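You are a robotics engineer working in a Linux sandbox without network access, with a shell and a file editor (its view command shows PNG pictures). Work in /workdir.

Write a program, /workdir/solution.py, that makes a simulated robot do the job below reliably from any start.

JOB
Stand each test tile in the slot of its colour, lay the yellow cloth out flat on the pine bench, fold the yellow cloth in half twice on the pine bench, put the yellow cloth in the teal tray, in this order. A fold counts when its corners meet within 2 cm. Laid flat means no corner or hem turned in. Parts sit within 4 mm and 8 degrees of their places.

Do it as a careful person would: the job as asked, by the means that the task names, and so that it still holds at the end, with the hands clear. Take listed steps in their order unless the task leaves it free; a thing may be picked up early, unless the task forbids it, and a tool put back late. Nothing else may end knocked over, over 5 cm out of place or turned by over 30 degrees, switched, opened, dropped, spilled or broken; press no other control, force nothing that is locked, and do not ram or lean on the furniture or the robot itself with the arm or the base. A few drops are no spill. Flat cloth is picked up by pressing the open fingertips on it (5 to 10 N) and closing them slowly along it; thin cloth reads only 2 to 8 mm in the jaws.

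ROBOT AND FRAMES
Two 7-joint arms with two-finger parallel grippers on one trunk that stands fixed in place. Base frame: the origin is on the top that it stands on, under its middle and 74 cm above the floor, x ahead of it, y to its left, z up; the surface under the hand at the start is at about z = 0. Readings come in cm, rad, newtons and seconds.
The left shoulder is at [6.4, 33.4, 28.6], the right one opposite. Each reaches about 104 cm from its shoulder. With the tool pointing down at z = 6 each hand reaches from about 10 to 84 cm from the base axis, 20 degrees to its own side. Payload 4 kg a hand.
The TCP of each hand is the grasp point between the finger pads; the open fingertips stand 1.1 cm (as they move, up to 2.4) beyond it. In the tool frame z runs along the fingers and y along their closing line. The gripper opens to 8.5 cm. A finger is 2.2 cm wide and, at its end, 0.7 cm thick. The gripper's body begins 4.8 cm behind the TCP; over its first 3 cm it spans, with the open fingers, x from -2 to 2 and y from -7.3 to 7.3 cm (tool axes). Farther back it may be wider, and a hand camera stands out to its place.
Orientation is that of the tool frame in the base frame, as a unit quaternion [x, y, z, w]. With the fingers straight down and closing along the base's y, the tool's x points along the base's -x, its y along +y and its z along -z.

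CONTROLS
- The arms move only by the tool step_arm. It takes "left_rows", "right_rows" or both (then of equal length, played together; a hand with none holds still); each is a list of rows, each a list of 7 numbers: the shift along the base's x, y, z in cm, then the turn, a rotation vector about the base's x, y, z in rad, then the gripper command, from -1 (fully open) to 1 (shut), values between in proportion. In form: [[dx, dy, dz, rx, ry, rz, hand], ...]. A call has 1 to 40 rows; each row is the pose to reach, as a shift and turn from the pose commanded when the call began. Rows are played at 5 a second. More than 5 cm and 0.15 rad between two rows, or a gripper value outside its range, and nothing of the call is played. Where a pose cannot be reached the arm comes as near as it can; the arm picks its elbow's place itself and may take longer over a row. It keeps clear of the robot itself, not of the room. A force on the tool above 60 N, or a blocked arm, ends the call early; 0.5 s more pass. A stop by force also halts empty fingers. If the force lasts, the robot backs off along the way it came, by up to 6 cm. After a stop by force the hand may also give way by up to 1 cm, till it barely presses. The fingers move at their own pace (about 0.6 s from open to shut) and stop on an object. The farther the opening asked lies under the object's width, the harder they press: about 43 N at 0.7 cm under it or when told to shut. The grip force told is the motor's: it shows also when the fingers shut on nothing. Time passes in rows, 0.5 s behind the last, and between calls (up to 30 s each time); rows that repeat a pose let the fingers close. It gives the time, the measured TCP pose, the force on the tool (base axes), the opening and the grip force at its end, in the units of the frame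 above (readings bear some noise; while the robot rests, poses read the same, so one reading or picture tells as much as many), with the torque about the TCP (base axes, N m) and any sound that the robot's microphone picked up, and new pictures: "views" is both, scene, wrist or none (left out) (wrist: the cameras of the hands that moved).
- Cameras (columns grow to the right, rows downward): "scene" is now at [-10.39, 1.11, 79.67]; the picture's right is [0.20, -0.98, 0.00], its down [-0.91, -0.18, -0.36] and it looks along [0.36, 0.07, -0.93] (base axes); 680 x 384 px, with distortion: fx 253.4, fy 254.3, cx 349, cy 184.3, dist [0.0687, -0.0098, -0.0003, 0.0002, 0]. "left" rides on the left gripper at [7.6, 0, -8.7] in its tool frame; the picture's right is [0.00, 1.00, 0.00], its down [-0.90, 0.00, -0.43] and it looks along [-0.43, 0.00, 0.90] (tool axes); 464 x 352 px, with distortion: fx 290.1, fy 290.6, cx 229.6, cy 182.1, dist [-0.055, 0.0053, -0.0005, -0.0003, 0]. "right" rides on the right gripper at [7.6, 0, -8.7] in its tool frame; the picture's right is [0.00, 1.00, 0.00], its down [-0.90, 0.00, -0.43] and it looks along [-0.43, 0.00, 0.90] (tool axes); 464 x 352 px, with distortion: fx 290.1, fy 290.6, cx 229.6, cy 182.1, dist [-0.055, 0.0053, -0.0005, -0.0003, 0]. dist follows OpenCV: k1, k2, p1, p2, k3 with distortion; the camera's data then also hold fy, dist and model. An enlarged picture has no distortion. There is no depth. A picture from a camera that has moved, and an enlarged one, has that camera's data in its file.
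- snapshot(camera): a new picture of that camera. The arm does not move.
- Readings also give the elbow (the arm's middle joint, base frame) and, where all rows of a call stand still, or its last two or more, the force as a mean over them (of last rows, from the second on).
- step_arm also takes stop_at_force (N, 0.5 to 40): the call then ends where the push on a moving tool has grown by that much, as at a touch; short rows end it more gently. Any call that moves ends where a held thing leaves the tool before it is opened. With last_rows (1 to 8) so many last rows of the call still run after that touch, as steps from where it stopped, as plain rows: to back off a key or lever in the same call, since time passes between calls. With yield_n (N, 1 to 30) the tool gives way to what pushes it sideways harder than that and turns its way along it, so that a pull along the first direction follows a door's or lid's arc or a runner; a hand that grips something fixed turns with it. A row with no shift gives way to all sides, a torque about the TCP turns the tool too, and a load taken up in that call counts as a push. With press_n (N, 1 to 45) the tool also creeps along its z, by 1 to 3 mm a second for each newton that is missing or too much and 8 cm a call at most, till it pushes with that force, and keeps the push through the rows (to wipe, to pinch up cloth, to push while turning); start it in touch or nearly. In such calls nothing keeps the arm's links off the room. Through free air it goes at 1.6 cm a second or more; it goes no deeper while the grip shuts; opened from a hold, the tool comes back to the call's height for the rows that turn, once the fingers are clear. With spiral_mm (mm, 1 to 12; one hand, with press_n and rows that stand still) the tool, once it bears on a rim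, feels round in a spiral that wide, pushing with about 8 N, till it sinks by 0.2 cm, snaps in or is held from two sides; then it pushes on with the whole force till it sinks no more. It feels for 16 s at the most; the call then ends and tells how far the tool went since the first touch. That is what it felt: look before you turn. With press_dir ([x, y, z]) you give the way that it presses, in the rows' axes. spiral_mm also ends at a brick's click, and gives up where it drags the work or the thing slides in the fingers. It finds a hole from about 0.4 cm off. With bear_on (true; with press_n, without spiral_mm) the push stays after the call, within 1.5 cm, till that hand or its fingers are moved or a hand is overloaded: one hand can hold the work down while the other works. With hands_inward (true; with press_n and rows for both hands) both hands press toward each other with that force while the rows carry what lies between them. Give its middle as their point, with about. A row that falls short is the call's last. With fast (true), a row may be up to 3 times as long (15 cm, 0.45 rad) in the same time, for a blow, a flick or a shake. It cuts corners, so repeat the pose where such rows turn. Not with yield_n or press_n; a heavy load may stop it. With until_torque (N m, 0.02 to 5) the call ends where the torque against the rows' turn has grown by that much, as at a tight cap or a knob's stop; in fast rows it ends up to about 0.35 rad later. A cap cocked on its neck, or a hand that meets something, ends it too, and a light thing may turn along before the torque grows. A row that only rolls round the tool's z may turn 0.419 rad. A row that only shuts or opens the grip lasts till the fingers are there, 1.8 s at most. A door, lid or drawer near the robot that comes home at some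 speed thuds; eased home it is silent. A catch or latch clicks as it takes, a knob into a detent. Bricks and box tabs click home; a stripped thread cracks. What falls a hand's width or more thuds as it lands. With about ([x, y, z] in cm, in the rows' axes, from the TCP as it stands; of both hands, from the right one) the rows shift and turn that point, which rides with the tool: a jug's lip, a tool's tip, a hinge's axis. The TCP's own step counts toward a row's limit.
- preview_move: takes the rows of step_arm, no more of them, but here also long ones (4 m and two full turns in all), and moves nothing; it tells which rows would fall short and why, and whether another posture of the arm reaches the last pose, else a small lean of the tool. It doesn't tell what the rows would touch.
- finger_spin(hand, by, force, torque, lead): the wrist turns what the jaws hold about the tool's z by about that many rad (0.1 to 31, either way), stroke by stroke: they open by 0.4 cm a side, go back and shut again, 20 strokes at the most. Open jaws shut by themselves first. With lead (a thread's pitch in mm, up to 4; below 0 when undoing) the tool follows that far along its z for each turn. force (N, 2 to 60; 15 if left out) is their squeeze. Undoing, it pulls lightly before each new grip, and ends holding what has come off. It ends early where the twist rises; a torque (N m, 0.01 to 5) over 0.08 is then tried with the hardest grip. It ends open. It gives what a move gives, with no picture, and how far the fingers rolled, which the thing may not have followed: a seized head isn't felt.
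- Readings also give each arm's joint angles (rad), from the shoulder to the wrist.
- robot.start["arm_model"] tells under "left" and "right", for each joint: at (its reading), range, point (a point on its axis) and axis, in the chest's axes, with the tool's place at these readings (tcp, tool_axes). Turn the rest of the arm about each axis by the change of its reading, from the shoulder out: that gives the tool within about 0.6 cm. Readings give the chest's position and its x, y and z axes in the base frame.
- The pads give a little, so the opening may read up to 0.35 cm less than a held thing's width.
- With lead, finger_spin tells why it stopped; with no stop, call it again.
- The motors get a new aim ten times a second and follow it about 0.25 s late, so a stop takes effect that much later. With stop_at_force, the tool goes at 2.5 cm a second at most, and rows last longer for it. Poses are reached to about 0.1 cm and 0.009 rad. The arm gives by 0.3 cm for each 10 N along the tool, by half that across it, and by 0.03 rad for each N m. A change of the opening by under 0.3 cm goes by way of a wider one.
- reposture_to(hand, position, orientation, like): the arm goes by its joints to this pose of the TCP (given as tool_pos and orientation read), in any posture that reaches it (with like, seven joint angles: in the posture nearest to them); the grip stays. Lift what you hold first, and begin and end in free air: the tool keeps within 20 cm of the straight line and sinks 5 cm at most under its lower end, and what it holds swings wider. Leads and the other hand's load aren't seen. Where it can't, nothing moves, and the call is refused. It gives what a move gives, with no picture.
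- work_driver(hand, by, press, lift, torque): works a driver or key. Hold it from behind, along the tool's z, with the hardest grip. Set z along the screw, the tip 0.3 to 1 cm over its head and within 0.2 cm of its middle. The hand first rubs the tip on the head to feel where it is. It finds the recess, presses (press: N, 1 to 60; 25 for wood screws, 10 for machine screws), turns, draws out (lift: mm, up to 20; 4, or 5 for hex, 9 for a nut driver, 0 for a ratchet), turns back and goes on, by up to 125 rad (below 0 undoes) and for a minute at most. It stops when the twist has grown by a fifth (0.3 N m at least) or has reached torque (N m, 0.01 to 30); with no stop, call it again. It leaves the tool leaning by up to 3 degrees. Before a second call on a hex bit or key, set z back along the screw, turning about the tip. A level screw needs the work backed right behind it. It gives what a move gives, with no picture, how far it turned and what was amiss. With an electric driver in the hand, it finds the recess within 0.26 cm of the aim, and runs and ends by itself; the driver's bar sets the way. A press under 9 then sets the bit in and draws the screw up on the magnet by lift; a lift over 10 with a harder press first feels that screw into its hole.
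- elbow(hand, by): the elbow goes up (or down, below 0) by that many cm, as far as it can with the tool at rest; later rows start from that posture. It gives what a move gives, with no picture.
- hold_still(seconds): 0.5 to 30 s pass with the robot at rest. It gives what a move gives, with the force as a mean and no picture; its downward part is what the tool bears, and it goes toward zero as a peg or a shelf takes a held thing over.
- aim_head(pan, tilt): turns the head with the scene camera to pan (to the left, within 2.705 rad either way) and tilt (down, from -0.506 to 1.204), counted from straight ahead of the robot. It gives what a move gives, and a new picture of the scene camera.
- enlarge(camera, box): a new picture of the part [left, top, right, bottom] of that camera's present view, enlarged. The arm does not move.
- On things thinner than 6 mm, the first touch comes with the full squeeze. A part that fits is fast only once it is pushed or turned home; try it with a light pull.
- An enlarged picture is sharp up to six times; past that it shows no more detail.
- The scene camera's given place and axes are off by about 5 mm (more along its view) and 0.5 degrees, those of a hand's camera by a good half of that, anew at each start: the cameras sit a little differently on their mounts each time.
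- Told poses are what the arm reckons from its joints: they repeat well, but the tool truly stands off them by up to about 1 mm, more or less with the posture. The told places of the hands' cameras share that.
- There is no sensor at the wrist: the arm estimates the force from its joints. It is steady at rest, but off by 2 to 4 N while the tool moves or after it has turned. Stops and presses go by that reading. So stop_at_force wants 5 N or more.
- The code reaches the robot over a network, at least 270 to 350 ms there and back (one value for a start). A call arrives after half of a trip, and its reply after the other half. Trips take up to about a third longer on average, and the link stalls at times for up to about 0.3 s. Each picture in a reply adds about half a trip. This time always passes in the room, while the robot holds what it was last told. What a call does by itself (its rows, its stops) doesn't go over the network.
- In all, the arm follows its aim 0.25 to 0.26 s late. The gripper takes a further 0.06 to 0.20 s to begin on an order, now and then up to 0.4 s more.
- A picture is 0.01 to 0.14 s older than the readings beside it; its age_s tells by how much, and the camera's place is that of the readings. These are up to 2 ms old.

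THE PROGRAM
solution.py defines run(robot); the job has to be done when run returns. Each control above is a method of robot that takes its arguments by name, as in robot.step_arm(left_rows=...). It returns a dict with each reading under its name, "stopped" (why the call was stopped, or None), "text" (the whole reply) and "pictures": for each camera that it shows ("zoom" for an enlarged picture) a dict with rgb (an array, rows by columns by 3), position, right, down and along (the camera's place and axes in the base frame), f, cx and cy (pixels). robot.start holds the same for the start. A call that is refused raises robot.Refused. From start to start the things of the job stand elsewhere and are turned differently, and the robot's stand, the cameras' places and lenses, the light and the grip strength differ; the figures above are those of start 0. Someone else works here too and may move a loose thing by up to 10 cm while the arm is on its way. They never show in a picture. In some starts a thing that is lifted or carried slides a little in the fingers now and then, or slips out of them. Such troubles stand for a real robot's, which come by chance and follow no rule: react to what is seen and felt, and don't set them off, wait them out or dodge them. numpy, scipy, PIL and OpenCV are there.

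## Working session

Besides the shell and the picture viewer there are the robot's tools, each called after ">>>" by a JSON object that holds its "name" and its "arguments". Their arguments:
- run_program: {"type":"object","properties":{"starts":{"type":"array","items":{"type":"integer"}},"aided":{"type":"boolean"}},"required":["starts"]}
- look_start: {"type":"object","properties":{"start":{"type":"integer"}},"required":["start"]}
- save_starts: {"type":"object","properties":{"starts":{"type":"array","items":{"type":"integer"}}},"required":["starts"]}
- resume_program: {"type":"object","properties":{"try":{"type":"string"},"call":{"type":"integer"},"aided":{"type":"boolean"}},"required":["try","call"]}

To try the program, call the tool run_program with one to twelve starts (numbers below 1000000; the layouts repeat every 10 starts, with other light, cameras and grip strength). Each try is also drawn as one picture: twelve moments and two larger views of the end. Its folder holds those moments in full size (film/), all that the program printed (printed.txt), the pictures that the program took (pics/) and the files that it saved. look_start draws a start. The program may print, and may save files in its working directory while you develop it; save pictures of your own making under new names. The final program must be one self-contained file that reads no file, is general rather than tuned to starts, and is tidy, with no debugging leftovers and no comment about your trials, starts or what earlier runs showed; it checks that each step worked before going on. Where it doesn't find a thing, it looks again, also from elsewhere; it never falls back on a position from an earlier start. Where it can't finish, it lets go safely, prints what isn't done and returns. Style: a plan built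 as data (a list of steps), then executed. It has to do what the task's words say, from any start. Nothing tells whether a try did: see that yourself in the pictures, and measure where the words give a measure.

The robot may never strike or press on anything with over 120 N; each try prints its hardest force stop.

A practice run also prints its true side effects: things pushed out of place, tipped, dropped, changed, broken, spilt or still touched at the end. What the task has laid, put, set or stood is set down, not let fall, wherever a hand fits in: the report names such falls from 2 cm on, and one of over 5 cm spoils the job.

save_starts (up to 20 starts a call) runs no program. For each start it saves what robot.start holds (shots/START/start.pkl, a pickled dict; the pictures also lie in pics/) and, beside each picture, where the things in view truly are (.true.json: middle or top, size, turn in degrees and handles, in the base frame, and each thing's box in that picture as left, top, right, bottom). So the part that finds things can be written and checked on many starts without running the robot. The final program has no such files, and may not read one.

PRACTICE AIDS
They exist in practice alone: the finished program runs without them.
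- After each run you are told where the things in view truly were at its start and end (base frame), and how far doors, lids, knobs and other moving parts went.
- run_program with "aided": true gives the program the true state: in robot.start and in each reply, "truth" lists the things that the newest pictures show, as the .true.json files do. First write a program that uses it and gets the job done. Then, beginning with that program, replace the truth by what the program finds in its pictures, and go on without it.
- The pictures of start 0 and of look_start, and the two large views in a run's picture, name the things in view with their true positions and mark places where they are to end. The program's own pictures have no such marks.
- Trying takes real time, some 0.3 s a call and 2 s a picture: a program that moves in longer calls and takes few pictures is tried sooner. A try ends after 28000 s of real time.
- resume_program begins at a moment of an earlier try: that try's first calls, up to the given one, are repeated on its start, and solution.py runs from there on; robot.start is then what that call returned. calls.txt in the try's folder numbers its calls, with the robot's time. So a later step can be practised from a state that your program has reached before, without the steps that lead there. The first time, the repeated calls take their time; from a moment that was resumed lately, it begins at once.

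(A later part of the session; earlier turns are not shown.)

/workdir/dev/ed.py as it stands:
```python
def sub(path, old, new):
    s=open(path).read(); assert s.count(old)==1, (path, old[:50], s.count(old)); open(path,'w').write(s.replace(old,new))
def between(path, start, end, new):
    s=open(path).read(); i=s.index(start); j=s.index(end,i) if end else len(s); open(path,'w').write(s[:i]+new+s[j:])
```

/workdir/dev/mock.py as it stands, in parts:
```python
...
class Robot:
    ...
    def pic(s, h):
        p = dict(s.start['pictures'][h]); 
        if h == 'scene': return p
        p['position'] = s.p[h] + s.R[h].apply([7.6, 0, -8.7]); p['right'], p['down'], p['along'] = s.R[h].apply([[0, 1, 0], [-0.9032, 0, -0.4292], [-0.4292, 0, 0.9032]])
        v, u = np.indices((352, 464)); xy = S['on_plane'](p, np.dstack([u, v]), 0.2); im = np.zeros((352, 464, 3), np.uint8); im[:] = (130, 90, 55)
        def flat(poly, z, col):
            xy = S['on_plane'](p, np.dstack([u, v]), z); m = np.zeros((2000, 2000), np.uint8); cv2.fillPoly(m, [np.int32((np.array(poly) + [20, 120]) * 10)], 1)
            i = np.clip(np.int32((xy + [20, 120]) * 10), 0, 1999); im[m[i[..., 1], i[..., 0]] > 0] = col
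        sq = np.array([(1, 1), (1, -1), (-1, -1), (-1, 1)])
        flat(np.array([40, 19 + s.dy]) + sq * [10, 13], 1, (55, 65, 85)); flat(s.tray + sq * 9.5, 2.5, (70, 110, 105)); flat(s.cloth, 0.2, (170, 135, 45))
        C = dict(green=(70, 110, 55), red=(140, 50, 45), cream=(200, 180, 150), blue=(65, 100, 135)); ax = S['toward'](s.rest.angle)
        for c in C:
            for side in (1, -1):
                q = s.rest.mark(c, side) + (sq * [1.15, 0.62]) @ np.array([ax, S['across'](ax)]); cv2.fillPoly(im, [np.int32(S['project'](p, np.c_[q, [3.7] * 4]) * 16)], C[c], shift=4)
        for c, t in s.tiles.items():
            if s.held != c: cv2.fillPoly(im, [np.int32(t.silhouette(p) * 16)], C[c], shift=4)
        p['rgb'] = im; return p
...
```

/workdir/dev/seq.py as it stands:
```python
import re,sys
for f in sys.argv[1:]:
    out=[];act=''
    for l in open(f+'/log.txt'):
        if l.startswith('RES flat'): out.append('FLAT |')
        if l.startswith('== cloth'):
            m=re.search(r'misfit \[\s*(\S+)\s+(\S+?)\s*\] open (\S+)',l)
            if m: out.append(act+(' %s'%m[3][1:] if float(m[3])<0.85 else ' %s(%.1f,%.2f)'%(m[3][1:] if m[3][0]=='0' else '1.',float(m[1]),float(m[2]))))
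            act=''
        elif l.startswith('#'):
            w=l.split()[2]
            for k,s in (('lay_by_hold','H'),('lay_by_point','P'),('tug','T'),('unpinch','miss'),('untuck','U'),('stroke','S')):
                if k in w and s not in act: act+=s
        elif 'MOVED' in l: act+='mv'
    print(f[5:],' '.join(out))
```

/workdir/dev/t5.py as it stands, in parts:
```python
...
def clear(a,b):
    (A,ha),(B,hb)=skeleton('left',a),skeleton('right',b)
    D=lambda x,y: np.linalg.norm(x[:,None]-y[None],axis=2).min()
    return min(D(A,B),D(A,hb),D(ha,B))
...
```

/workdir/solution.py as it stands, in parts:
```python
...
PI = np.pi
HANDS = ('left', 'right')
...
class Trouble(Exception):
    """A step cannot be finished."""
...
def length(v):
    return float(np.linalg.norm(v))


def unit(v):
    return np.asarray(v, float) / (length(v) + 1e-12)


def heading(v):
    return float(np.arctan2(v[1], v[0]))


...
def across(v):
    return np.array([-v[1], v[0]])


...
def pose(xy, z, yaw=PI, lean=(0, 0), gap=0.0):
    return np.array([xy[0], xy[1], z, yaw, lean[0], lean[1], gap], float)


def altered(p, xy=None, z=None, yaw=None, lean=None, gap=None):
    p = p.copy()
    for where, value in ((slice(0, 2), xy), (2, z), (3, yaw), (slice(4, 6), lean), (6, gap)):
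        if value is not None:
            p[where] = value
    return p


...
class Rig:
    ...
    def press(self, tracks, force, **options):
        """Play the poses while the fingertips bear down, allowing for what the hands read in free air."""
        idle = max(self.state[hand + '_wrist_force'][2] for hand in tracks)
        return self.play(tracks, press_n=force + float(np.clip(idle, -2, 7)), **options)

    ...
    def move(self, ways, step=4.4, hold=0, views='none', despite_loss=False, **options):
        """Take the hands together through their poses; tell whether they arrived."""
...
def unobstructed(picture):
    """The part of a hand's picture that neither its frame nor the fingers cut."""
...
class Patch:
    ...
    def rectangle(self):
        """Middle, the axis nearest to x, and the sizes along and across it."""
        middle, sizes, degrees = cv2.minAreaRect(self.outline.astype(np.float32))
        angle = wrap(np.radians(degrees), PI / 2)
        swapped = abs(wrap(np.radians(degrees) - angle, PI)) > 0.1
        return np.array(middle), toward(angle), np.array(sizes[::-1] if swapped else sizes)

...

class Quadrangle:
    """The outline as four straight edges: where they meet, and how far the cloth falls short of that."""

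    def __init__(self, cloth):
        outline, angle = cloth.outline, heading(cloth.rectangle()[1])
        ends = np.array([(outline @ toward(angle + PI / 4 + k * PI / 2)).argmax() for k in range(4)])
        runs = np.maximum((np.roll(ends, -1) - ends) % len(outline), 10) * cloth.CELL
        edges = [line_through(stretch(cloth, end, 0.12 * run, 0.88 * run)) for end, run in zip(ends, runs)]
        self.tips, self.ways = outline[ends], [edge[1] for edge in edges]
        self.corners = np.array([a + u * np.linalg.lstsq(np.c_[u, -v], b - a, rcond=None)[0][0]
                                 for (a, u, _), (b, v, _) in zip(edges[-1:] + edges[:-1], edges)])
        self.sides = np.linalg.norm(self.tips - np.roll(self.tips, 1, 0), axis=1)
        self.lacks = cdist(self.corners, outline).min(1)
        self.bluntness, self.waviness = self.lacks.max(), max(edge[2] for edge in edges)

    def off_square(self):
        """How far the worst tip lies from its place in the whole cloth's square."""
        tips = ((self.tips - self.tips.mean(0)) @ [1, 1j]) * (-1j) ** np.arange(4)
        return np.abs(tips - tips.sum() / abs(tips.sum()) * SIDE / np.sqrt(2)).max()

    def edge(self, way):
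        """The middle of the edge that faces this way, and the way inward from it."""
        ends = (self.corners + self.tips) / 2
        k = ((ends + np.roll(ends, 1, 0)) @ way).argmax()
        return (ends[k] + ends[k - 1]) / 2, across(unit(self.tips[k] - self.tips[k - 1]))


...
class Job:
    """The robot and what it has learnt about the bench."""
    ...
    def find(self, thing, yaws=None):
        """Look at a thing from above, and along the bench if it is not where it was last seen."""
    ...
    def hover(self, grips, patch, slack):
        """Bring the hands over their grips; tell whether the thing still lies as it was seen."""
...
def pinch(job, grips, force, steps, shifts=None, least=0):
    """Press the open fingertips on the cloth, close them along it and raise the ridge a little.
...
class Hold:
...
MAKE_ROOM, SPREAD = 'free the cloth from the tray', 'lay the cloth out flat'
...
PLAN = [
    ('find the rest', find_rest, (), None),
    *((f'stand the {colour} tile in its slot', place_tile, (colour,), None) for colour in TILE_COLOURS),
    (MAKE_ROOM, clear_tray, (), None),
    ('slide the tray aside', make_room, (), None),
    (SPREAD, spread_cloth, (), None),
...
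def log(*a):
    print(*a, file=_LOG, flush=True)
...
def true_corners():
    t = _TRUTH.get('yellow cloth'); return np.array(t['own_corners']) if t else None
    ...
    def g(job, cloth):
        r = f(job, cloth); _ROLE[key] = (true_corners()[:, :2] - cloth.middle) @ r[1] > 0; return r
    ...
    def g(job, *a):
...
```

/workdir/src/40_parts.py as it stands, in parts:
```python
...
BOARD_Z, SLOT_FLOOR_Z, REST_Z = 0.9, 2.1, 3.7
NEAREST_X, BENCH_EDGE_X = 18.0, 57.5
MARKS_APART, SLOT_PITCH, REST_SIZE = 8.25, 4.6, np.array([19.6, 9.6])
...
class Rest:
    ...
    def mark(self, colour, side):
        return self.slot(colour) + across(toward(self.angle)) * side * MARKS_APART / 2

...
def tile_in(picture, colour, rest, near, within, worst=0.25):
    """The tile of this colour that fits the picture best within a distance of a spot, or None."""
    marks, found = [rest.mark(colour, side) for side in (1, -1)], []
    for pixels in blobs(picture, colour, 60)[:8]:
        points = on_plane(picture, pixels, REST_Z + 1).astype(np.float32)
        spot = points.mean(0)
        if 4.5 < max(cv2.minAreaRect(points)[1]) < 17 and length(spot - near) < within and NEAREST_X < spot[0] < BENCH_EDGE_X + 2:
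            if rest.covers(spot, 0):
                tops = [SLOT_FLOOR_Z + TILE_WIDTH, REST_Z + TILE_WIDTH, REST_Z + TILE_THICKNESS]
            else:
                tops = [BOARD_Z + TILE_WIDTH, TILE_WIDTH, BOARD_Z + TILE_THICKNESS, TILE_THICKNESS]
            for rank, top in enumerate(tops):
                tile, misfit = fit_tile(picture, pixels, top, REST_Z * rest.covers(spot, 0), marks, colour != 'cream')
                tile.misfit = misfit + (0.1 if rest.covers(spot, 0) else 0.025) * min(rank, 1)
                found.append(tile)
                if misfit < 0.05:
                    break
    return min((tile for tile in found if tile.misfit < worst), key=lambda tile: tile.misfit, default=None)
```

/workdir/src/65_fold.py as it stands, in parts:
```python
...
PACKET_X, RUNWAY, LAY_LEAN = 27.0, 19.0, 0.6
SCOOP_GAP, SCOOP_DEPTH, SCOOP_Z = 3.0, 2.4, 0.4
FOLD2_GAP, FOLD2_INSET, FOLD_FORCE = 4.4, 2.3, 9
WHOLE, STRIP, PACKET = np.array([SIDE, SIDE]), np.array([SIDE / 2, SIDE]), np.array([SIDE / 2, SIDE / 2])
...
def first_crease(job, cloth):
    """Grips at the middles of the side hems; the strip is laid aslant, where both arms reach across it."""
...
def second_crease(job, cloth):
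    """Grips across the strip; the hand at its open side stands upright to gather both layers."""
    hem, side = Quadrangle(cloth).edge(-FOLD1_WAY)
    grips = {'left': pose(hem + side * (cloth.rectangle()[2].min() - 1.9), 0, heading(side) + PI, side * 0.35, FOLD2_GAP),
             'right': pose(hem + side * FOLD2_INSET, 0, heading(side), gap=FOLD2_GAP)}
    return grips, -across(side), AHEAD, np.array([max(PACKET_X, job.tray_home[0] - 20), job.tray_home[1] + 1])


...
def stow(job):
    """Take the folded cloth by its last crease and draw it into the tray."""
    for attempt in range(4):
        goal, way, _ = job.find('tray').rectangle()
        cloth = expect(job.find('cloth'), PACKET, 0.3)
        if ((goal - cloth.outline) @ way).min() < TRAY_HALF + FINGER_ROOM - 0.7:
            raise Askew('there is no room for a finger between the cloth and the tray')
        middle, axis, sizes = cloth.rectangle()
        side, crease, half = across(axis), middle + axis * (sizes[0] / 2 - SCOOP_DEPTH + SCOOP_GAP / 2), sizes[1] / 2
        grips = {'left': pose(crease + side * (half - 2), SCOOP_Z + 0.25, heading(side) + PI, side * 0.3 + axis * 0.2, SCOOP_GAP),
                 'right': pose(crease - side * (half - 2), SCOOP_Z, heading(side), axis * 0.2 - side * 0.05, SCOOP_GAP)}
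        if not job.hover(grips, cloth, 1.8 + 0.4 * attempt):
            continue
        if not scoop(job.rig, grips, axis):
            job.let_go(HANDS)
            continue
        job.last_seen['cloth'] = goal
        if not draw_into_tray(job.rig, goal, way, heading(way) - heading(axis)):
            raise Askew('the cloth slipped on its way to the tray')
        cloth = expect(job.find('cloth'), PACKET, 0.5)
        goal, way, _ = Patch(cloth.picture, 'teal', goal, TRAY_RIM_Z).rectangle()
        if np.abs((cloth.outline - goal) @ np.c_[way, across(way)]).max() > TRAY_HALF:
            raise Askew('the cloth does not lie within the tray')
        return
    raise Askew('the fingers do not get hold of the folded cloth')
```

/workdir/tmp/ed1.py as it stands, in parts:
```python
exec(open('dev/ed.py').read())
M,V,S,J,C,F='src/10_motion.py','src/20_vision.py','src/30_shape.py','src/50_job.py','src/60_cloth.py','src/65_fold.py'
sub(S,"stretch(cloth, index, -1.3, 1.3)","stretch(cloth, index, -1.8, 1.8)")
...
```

```bash
cd /workdir; python3 dev/seq.py runs/039_start{37,40,42,38,45,47} | cut -c1-900; for s in 37 40 42; do grep "RES" runs/039_start$s/log.txt | cut -c1-160; done
```

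```text
039_start37  .28 P .56  .56 H .85(1.3,0.46) T .92(1.9,0.19) T .93(1.4,0.28) S .93(0.9,0.21) T .97(0.7,0.07) T .99(0.5,0.12) FLAT |  .99(0.6,0.09)  .53  .53  .27  .27  .27  .28  .26  .27  .28  .28 P .41 H .73 H .77 T .90(0.9,0.19) T .91(0.5,0.11) S .90(0.6,0.15) T .93(0.5,0.10) U .91(0.3,0.23) T .92(0.4,0.13) S .92(0.3,0.11) U .89(0.4,0.44) FLAT | FLAT |
039_start40  .28 P .32  .32 P .33 H .47 H .88(0.9,0.51) T .98(0.5,0.13) FLAT |  .98(0.5,0.13)  .52  .52  .28  .28 P .50 H .52 H .76 T .89(1.5,0.61) T .95(1.8,0.14) S .93(1.6,0.14) T .94(1.8,0.10) U .97(1.4,0.15) T .96(1.1,0.12) S .96(1.3,0.12) U .96(2.7,0.20) T .96(1.2,0.15) S .97(0.9,0.12) T .97(0.9,0.10) U .97(0.9,0.11) T .97(0.8,0.12) FLAT |  .97(1.0,0.13)
039_start42  .28 P .27  .27 H .57 miss .62 H .78 T .94(0.9,0.25) T .95(0.6,0.08) FLAT |  .95(0.7,0.08)  .52  .52 miss .47  .47 H .50 H .44 miss .46 H .41 miss .42 P .30 P .35 P .40 H .62 miss .63 miss .64 FLAT | FLAT |
039_start38  .28 P .33  .33 H .42 H .34 H .50 H .72 H .84 T .98(2.8,0.21) T .99(2.5,0.19) S .99(2.6,0.10) T .98(2.3,0.17) T .98(2.4,0.13) T .98(2.4,0.09) S .98(2.2,0.09) U .98(1.8,0.08) T .97(1.5,0.10) S .97(1.1,0.09) T .97(0.8,0.11) FLAT |  .97(0.8,0.11)  .52  .52 miss .51 miss .50  .27  .27 FLAT | FLAT |
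039_start45  .28 P .28  .28 P .30 H .45 H .80 T .75 H .84 T .92(1.2,0.25) T .94(0.8,0.36) S .94(0.6,0.40) T .95(0.6,0.34) U .88(0.9,0.44) T .95(0.5,0.33) S .95(0.8,0.30) U .88(0.8,0.39) T .98(0.3,0.12) FLAT |  .98(0.4,0.13)  .52  .52 miss .51 miss .51 miss .51 miss .50  .27  .27  .27
039_start47  .28 P .56  .56 H .75 H .82 T .84 T .90(1.2,0.13) S .90(1.3,0.17) T .91(1.1,0.12) U .91(1.1,0.15) T .92(1.1,0.16) S .92(0.7,0.15) U .89(0.9,0.24) T .96(0.8,0.28) S .94(0.7,0.13) T .98(0.9,0.10) U .97(0.7,0.76) T .98(0.8,0.11) FLAT |  .98(0.8,0.13)  .52  .52  .27  .27  .27  .26
RES flat 9 216.9 open 0.99 sides [27.3, 27.3, 27.5, 27.4] diag 38.6 38.8 z [0.2, 0.1, 0.1, 0.1]
RES fold1 257.1 top-bottom R,L [[-0.0, -0.3], [-0.1, 0.2]] open 0.53 sides [0.3, 27.6, 0.2, 27.1] d
RES fold2 296.7 spread 1.5 BO BI TI TO [[0.7, -0.3, 0.2], [-0.3, 0.1, 0.2], [-0.6, 0.5, 0.2], [0.1, -0.2, 0.6]]
RES stow FAILED Askew('the fingers do not get hold of the folded cloth')
RES stow 391.0 spread 1.8 BO BI TI TO [[0.4, 0.1, 0.1], [-0.6, 0.4, 0.2], [-0.6, 0.2, 0.4], [0.8, -0.6, 0.6]] corners off tray middle [-26.7  -8.7]
RES flat FAILED Trouble('time cap')
RES flat 31 690.5 open 0.95 sides [27.1, 27.5, 27.4, 23.9] diag 38.7 36.2 z [0.1, 0.1, 0.1, 0.2]
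RES flat 7 198.8 open 0.98 sides [27.1, 27.4, 27.4, 26.4] diag 38.4 38.2 z [0.3, 0.1, 0.1, 0.1]
RES fold1 237.7 top-bottom R,L [[-0.4, 0.0], [0.0, 0.6]] open 0.52 sides [0.4, 27.5, 0.6, 27.0] d
RES fold2 FAILED Askew('the cloth does not lie square')
RES fold2 274.6 spread 1.9 BO BI TI TO [[0.6, -0.2, 0.1], [-0.8, 0.4, 0.3], [-0.5, 0.6, 1.2], [0.7, -0.6, 0.8]]
RES flat 28 648.3 open 0.97 sides [27.0, 27.3, 26.9, 26.9] diag 38.4 38.0 z [0.1, 0.1, 0.1, 0.1]
RES fold1 FAILED Trouble('time cap')
RES fold1 686.4 top-bottom R,L [[0.2, -0.1], [1.5, -1.2]] open 0.51 sides [27.3, 0.3, 26.3, 1.9] d
RES flat 8 205.1 open 0.95 sides [27.0, 27.3, 27.0, 26.3] diag 38.0 38.1 z [0.1, 1.4, 0.1, 0.4]
RES fold1 246.0 top-bottom R,L [[0.3, 0.6], [-0.1, -0.5]] open 0.52 sides [0.7, 27.7, 0.7, 26.6] d
RES fold2 FAILED Askew('the cloth does not lie square')
RES fold2 284.2 spread 24.2 BO BI TI TO [[9.0, -7.1, 0.3], [8.7, -7.7, 0.1], [-9.5, 8.3, 0.1], [-8.1, 6.6, 0.3]]
RES flat FAILED Trouble('time cap')
RES flat 24 683.5 open 0.92 sides [24.8, 24.9, 25.8, 26.3] diag 37.8 34.1 z [0.8, 0.1, 0.1, 0.7]
```

```bash
cd /workdir; cat dev/build.sh; cat > tmp/e.py <<'E'
exec(open('dev/ed.py').read())
sub('src/40_parts.py', """    marks, found = [rest.mark(colour, side) for side in (1, -1)], []
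""", """    marks, clear, found = [rest.mark(colour, side) for side in (1, -1)], unobstructed(picture), []
""")
sub('src/40_parts.py', """        if 4.5 < max(cv2.minAreaRect(points)[1]) < 17 and length(spot - near) < within and NEAREST_X < spot[0] < BENCH_EDGE_X + 2:
""", """        if (4.5 < max(cv2.minAreaRect(points)[1]) < 17 and clear[pixels[:, 1], pixels[:, 0]].mean() > 0.7
                and length(spot - near) < within and rest.middle[0] - TILES_SPREAD < spot[0] < BENCH_EDGE_X + 2):
""")
sub('src/40_parts.py', "NEAREST_X, BENCH_EDGE_X = 18.0, 57.5", "TILES_SPREAD, BENCH_EDGE_X = 17.0, 57.5")
sub('src/65_fold.py', "SCOOP_GAP, SCOOP_DEPTH, SCOOP_Z = 3.0, 2.4, 0.4", "SCOOP_GAP, SCOOP_DEPTH = 3.0, 2.4")
sub('src/65_fold.py', """    for attempt in range(4):
        goal, way, _ = job.find('tray')""", """    for attempt, (z, tilt) in enumerate(((0.4, 0.2), (0.25, 0.08), (0.15, 0.02), (0.25, 0.08), (0.1, 0))):
        goal, way, _ = job.find('tray')""")
sub('src/65_fold.py', "SCOOP_Z + 0.25, heading(side) + PI, side * 0.3 + axis * 0.2", "z + 0.25, heading(side) + PI, side * 0.3 + axis * tilt")
sub('src/65_fold.py', "SCOOP_Z, heading(side), axis * 0.2 - side * 0.05", "z, heading(side), axis * tilt - side * 0.05")
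E
python3 tmp/e.py; grep -n NEAREST_X src/*.py
cat > dev/x3.py <<'E'
_flat = lies_flat
def lies_flat(cloth, slack): return _flat(cloth, slack + 0.35)
_f2 = Job.find
def _capped(self, *a):
    if self.rig.state['t'] > 400: raise Trouble('time cap')
    return _f2(self, *a)
Job.find = _capped
def trials(job):
    rng = np.random.default_rng(_N[0]); rig = job.rig
    cloth = job.find('cloth'); grips, axis, _, _ = second_crease(job, cloth); side = across(axis)
    c = true_corners(); u = (c[:, :2] - cloth.middle) @ axis
    bottom = _N[1]; ends = [[int(np.flatnonzero((bottom == b) & ((u > 0) == f))[0]) for f in (True, False)] for b in (True, False)]
    design = [(i, f, g) for i in (0.7, 1.5, 2.3, 3.4) for f in (9, 17) for g in (3.9, 4.5)]; rng.shuffle(design)
    width = cloth.rectangle()[2].min()
    for n, (row, (inset, force, gap)) in enumerate(zip((0, 2, -2, 4, -4, 3, -3, 1, -1, 0, 2, -2, 4, -4), design)):
        if rig.state['t'] > 500: return
        c = true_corners()[:, :2]; f, b = c[ends[1]]; axis = unit(f - b); side = across(axis)
        L = lambda c: np.array([(c[e[0], :2] - c[e[1], :2]) @ axis for e in ends])
        fm, bm = (c[[ends[0][k], ends[1][k]]].mean(0) for k in (0, 1))
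        along = ((fm + bm) / 2 @ axis if row == 0 else fm @ axis - (6 - row) * 2.3 if row > 0 else bm @ axis + (6 + row) * 2.3)
        hem = f + axis * (along - f @ axis)
        grips = {'left': pose(hem + side * (width - 1.9), 0, heading(side) + PI, side * 0.35, gap), 'right': pose(hem + side * inset, 0, heading(side), gap=gap)}
        if n == 0: job.hover(grips, cloth, 5)
        else: rig.move({h: altered(p, z=5) for h, p in grips.items()})
        c0 = true_corners(); pinch(job, grips, force, 10); c1 = true_corners()
        k = 0 if row >= 0 else 1
        log('TRIAL', _json.dumps(dict(n=n, row=row, inset=inset, force=force, gap=gap, R=rig.gap('right'), L=rig.gap('left'), gather=(L(c0) - L(c1)).round(1).tolist(), length=L(c0).round(1).tolist(),
            side=round(float(np.mean([(c0[ends[0][j], :2] - c0[ends[1][j], :2]) @ side for j in (0, 1)])), 2), along=round(float((c0[ends[0][k], :2] - c0[ends[1][k], :2]) @ axis), 2))))
        if rig.move({hand: altered(rig.aim[hand], z=0.6 + length(rig.aim[hand][4:6])) for hand in grips}, step=1.5, despite_loss=True):
            rig.press({hand: [altered(rig.aim[hand], gap=(6.5 if n % 2 else 5.4) * share) for share in np.r_[np.zeros(3), np.linspace(0, 1, 8)]] for hand, p in grips.items()}, 8 if n % 4 < 2 else 15)
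        rig.move({h: altered(rig.aim[h], z=5) for h in HANDS}, despite_loss=True)
        log('UNDO', n, (L(c0) - L(true_corners())).round(1).tolist())
_N = [0, None]
_run = run
def _first(job, cloth):
    r = first_crease(job, cloth); _N[1] = (true_corners()[:, :2] - cloth.middle) @ r[1] > 0; return r
def run(robot):
    _N[0] = int(robot.start['pictures']['scene']['rgb'].sum())
    PLAN[:] = [s for s in PLAN[:8] if 'slot' not in s[0]] + [('fold', fold, (_first, WHOLE, STRIP, 0.1), SPREAD), ('trials', trials, (), None)]
    log([s[0] for s in PLAN])
    try: _run(robot)
    except Exception: log(_tb.format_exc())
E
dev/build.sh dev/x3.py; python3 -c "
import solution as s; print([p[0] for p in s.PLAN[:8]])"; cat dev/mock.py | head -60
```

```text
#!/bin/bash
# dev/build.sh extra...   (no args: the final program)
cd /workdir
if [ $# = 0 ]; then cat src/*.py > solution.py; else cat src/*.py dev/ids_gen.py dev/draw.py dev/hooks.py "$@" > solution.py; fi
python3 -m py_compile solution.py && python3 -m pyflakes solution.py 2>/dev/null | head
['find the rest', 'stand the green tile in its slot', 'stand the red tile in its slot', 'stand the cream tile in its slot', 'stand the blue tile in its slot', 'free the cloth from the tray', 'slide the tray aside', 'lay the cloth out flat']
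"""crude kinematic stand-in for the robot: catches typos, row limits, reach"""
import sys, os, pickle, json, numpy as np, cv2, inspect
from scipy.spatial.transform import Rotation as R
os.makedirs('/workdir/tmp/mock', exist_ok=True); os.chdir('/workdir/tmp/mock')
S = {}; exec(compile(open('/workdir/solution.py').read(), 'solution.py', 'exec'), S)
class Robot:
    class Refused(Exception): pass
    def __init__(s, n):
        s.start = pickle.load(open(f'/workdir/shots/{n}/start.pkl', 'rb')); s.t = 0
        T = {}
        for c in ('scene', 'right'): T.update({t['name']: t for t in json.load(open(f'/workdir/shots/{n}/pics/000_{c}.true.json'))['things']})
        s.p = {h: np.array(s.start[h + '_tool_pos'], float) for h in S['HANDS']}; s.R = {h: R.from_quat(s.start[h + '_orientation']) for h in s.p}; s.g = {h: 8.5 for h in s.p}
        s.rest = S['Rest'](T['curing rest']['centre'][:2], np.radians(T['curing rest']['yaw'] - 90), ('blue', 'cream', 'red', 'green'))
        ax = S['toward'](s.rest.angle); s.tiles = {c: S['Tile'](s.rest.middle - 13.3 * S['across'](ax) + ax * 5.6 * (i - 1.5), s.rest.angle + np.pi / 2, 6.9) for i, c in enumerate(['cream', 'green', 'blue', 'red'])}
        s.dy = T['yellow cloth']['centre'][1] + 14; s.tray = np.array([46.8, -17.4 + s.dy]); s.held = None
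        s.cloth = np.array([[36, -14], [28, -8], [17, -6], [13, -9], [15, -17], [20, -20], [31, -19]]) + [0, s.dy]; s.stage = 0; s.worst = 0
    def pic(s, h):
        p = dict(s.start['pictures'][h]); 
        if h == 'scene': return p
        p['position'] = s.p[h] + s.R[h].apply([7.6, 0, -8.7]); p['right'], p['down'], p['along'] = s.R[h].apply([[0, 1, 0], [-0.9032, 0, -0.4292], [-0.4292, 0, 0.9032]])
        v, u = np.indices((352, 464)); xy = S['on_plane'](p, np.dstack([u, v]), 0.2); im = np.zeros((352, 464, 3), np.uint8); im[:] = (130, 90, 55)
        def flat(poly, z, col):
            xy = S['on_plane'](p, np.dstack([u, v]), z); m = np.zeros((2000, 2000), np.uint8); cv2.fillPoly(m, [np.int32((np.array(poly) + [20, 120]) * 10)], 1)
            i = np.clip(np.int32((xy + [20, 120]) * 10), 0, 1999); im[m[i[..., 1], i[..., 0]] > 0] = col
        sq = np.array([(1, 1), (1, -1), (-1, -1), (-1, 1)])
        flat(np.array([40, 19 + s.dy]) + sq * [10, 13], 1, (55, 65, 85)); flat(s.tray + sq * 9.5, 2.5, (70, 110, 105)); flat(s.cloth, 0.2, (170, 135, 45))
        C = dict(green=(70, 110, 55), red=(140, 50, 45), cream=(200, 180, 150), blue=(65, 100, 135)); ax = S['toward'](s.rest.angle)
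        for c in C:
            for side in (1, -1):
                q = s.rest.mark(c, side) + (sq * [1.15, 0.62]) @ np.array([ax, S['across'](ax)]); cv2.fillPoly(im, [np.int32(S['project'](p, np.c_[q, [3.7] * 4]) * 16)], C[c], shift=4)
        for c, t in s.tiles.items():
            if s.held != c: cv2.fillPoly(im, [np.int32(t.silhouette(p) * 16)], C[c], shift=4)
        p['rgb'] = im; return p
    def reply(s, cams):
        r = dict(t=round(s.t, 1), stopped=None, text='', pictures={c: s.pic(c) for c in cams})
        for h in s.p: r.update({h + '_tool_pos': s.p[h].tolist(), h + '_orientation': s.R[h].as_quat().tolist(), h + '_finger_gap': max(s.g[h], 1.55 if s.held in s.tiles and h == 'right' else 0.3), h + '_joint angles': [0, -.2, 0, 0, 0, 0, 0], h + '_wrist_force': [0, 0, 0], h + '_elbow': [0, 0, 0]})
        return r
    def preview_move(s, **k): assert len({len(v) for v in k.values()}) == 1; return dict(stopped=None, text='every row is in reach', pictures={})
    def reposture_to(s, hand, position, orientation, like): s.p[hand] = np.array(position); s.R[hand] = R.from_quat(orientation); return s.reply([])
    def snapshot(s, camera): return s.reply([camera])
    def step_arm(s, left_rows=None, right_rows=None, views='none', **k):
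        rows = {h: np.array(r) for h, r in (('left', left_rows), ('right', right_rows)) if r is not None}; json.dumps([left_rows, right_rows, k])
        assert len({len(r) for r in rows.values()}) == 1
        stack = [f.function for f in inspect.stack()]
        for h, r in rows.items():
            assert 1 <= len(r) <= 40
            z = np.vstack([np.zeros(7), r]); step = np.linalg.norm(np.diff(z[:, :3], axis=0), axis=1).max(); turn = (R.from_rotvec(z[1:, 3:6]) * R.from_rotvec(z[:-1, 3:6]).inv()).magnitude().max()
            assert step <= 5 and turn <= 0.15, (step, turn)
            for row in r:
                q = s.p[h] + row[:3]; w = q - (R.from_rotvec(row[3:6]) * s.R[h]).apply([0, 0, 31]) - S['SHOULDER'][h]; d = np.linalg.norm(w)
                if not 25.5 < d < 72: print('REACH', h, round(d, 1), q.round(0), stack[2:6]); break
            s.p[h] = s.p[h] + r[-1, :3]; s.R[h] = R.from_rotvec(r[-1, 3:6]) * s.R[h]; g = (1 - r[-1, 6]) * 4.25
            if h == 'right':
                tip = s.p[h] + s.R[h].apply([0, 0, 2.4])
                if g < 0.1 and s.held is None:
                    s.held = next((c for c, t in s.tiles.items() if np.linalg.norm(t.middle - tip[:2]) < 1), 'tray' if 'slide_tray' in stack else None); s.at = tip
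                elif g > 2 and s.held:
                    if s.held == 'tray':
                        if np.linalg.norm(s.cloth.mean(0) - s.tray) < 5: s.cloth = s.cloth + (tip - s.at)[:2]
                        s.tray = s.tray + (tip - s.at)[:2]
```

```bash
cd /workdir; cat > tmp/dry.py <<'E'
import os; os.chdir('/workdir/tmp'); import numpy as np, types
S={}; exec(open('/workdir/solution.py').read(),S)
ax=S['toward'](np.radians(-40)); sd=S['across'](ax); m=np.array([42,-8.])
P=[m-sd*6.9+ax*13.8,m-sd*6.9-ax*13.8,m-sd*6.9-ax*13.7,m-sd*6.8+ax*13.8]
S['true_corners']=lambda: np.c_[P,[.1,.1,.2,.2]]; S['_N'][1]=np.array([True,True,False,False])
class Q:
    def __init__(s,c): pass
    def edge(s,w): return m-sd*6.9, sd
S['Quadrangle']=Q
rig=types.SimpleNamespace(state={'t':0},aim={},gap=lambda h:0.2,press=lambda *a,**k:True)
def mv(w,**k):
    for h,p in w.items(): rig.aim[h]=np.atleast_2d(p)[-1]
    return True
rig.move=mv
cloth=types.SimpleNamespace(middle=m,rectangle=lambda:(m,ax,np.array([27.6,13.8])))
job=types.SimpleNamespace(rig=rig,find=lambda t:cloth,hover=lambda g,c,s:print({h:p.round(1) for h,p in g.items()}),tray_home=np.array([46,-17.]))
S['trials'](job); print(open('log.txt').read()[:700]); print(rig.aim)
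E
python3 tmp/dry.py
```

```text
{'left': array([45.2, -4.1,  0. ,  4. ,  0.2,  0.3,  3.9]), 'right': array([ 38.1, -12.7,   0. ,   0.9,   0. ,   0. ,   3.9])}
TRIAL {"n": 0, "row": 0, "inset": 0.7, "force": 17, "gap": 3.9, "R": 0.2, "L": 0.2, "gather": [0.0, 0.0], "length": [27.6, 27.5], "side": -0.05, "along": -0.0}
UNDO 0 [0.0, 0.0]
TRIAL {"n": 1, "row": 2, "inset": 2.3, "force": 17, "gap": 4.5, "R": 0.2, "L": 0.2, "gather": [0.0, 0.0], "length": [27.6, 27.5], "side": -0.05, "along": -0.0}
UNDO 1 [0.0, 0.0]
TRIAL {"n": 2, "row": -2, "inset": 0.7, "force": 17, "gap": 4.5, "R": 0.2, "L": 0.2, "gather": [0.0, 0.0], "length": [27.6, 27.5], "side": -0.05, "along": -0.1}
UNDO 2 [0.0, 0.0]
TRIAL {"n": 3, "row": 4, "inset": 2.3, "force": 17, "gap": 3.9, "R": 0.2, "L": 0.2, "gather": [0.0, 0.0], "length": [27.6, 27.5], "side": -0.05, "along": -0.0}
UNDO 
{'left': array([38.18204456,  1.75217716,  5.        ,  4.01789363,  0.22399922,
        0.26893187,  0.        ]), 'right': array([32.03806604, -5.62423986,  5.        ,  0.87630097,  0.        ,
        0.        ,  0.        ])}
```

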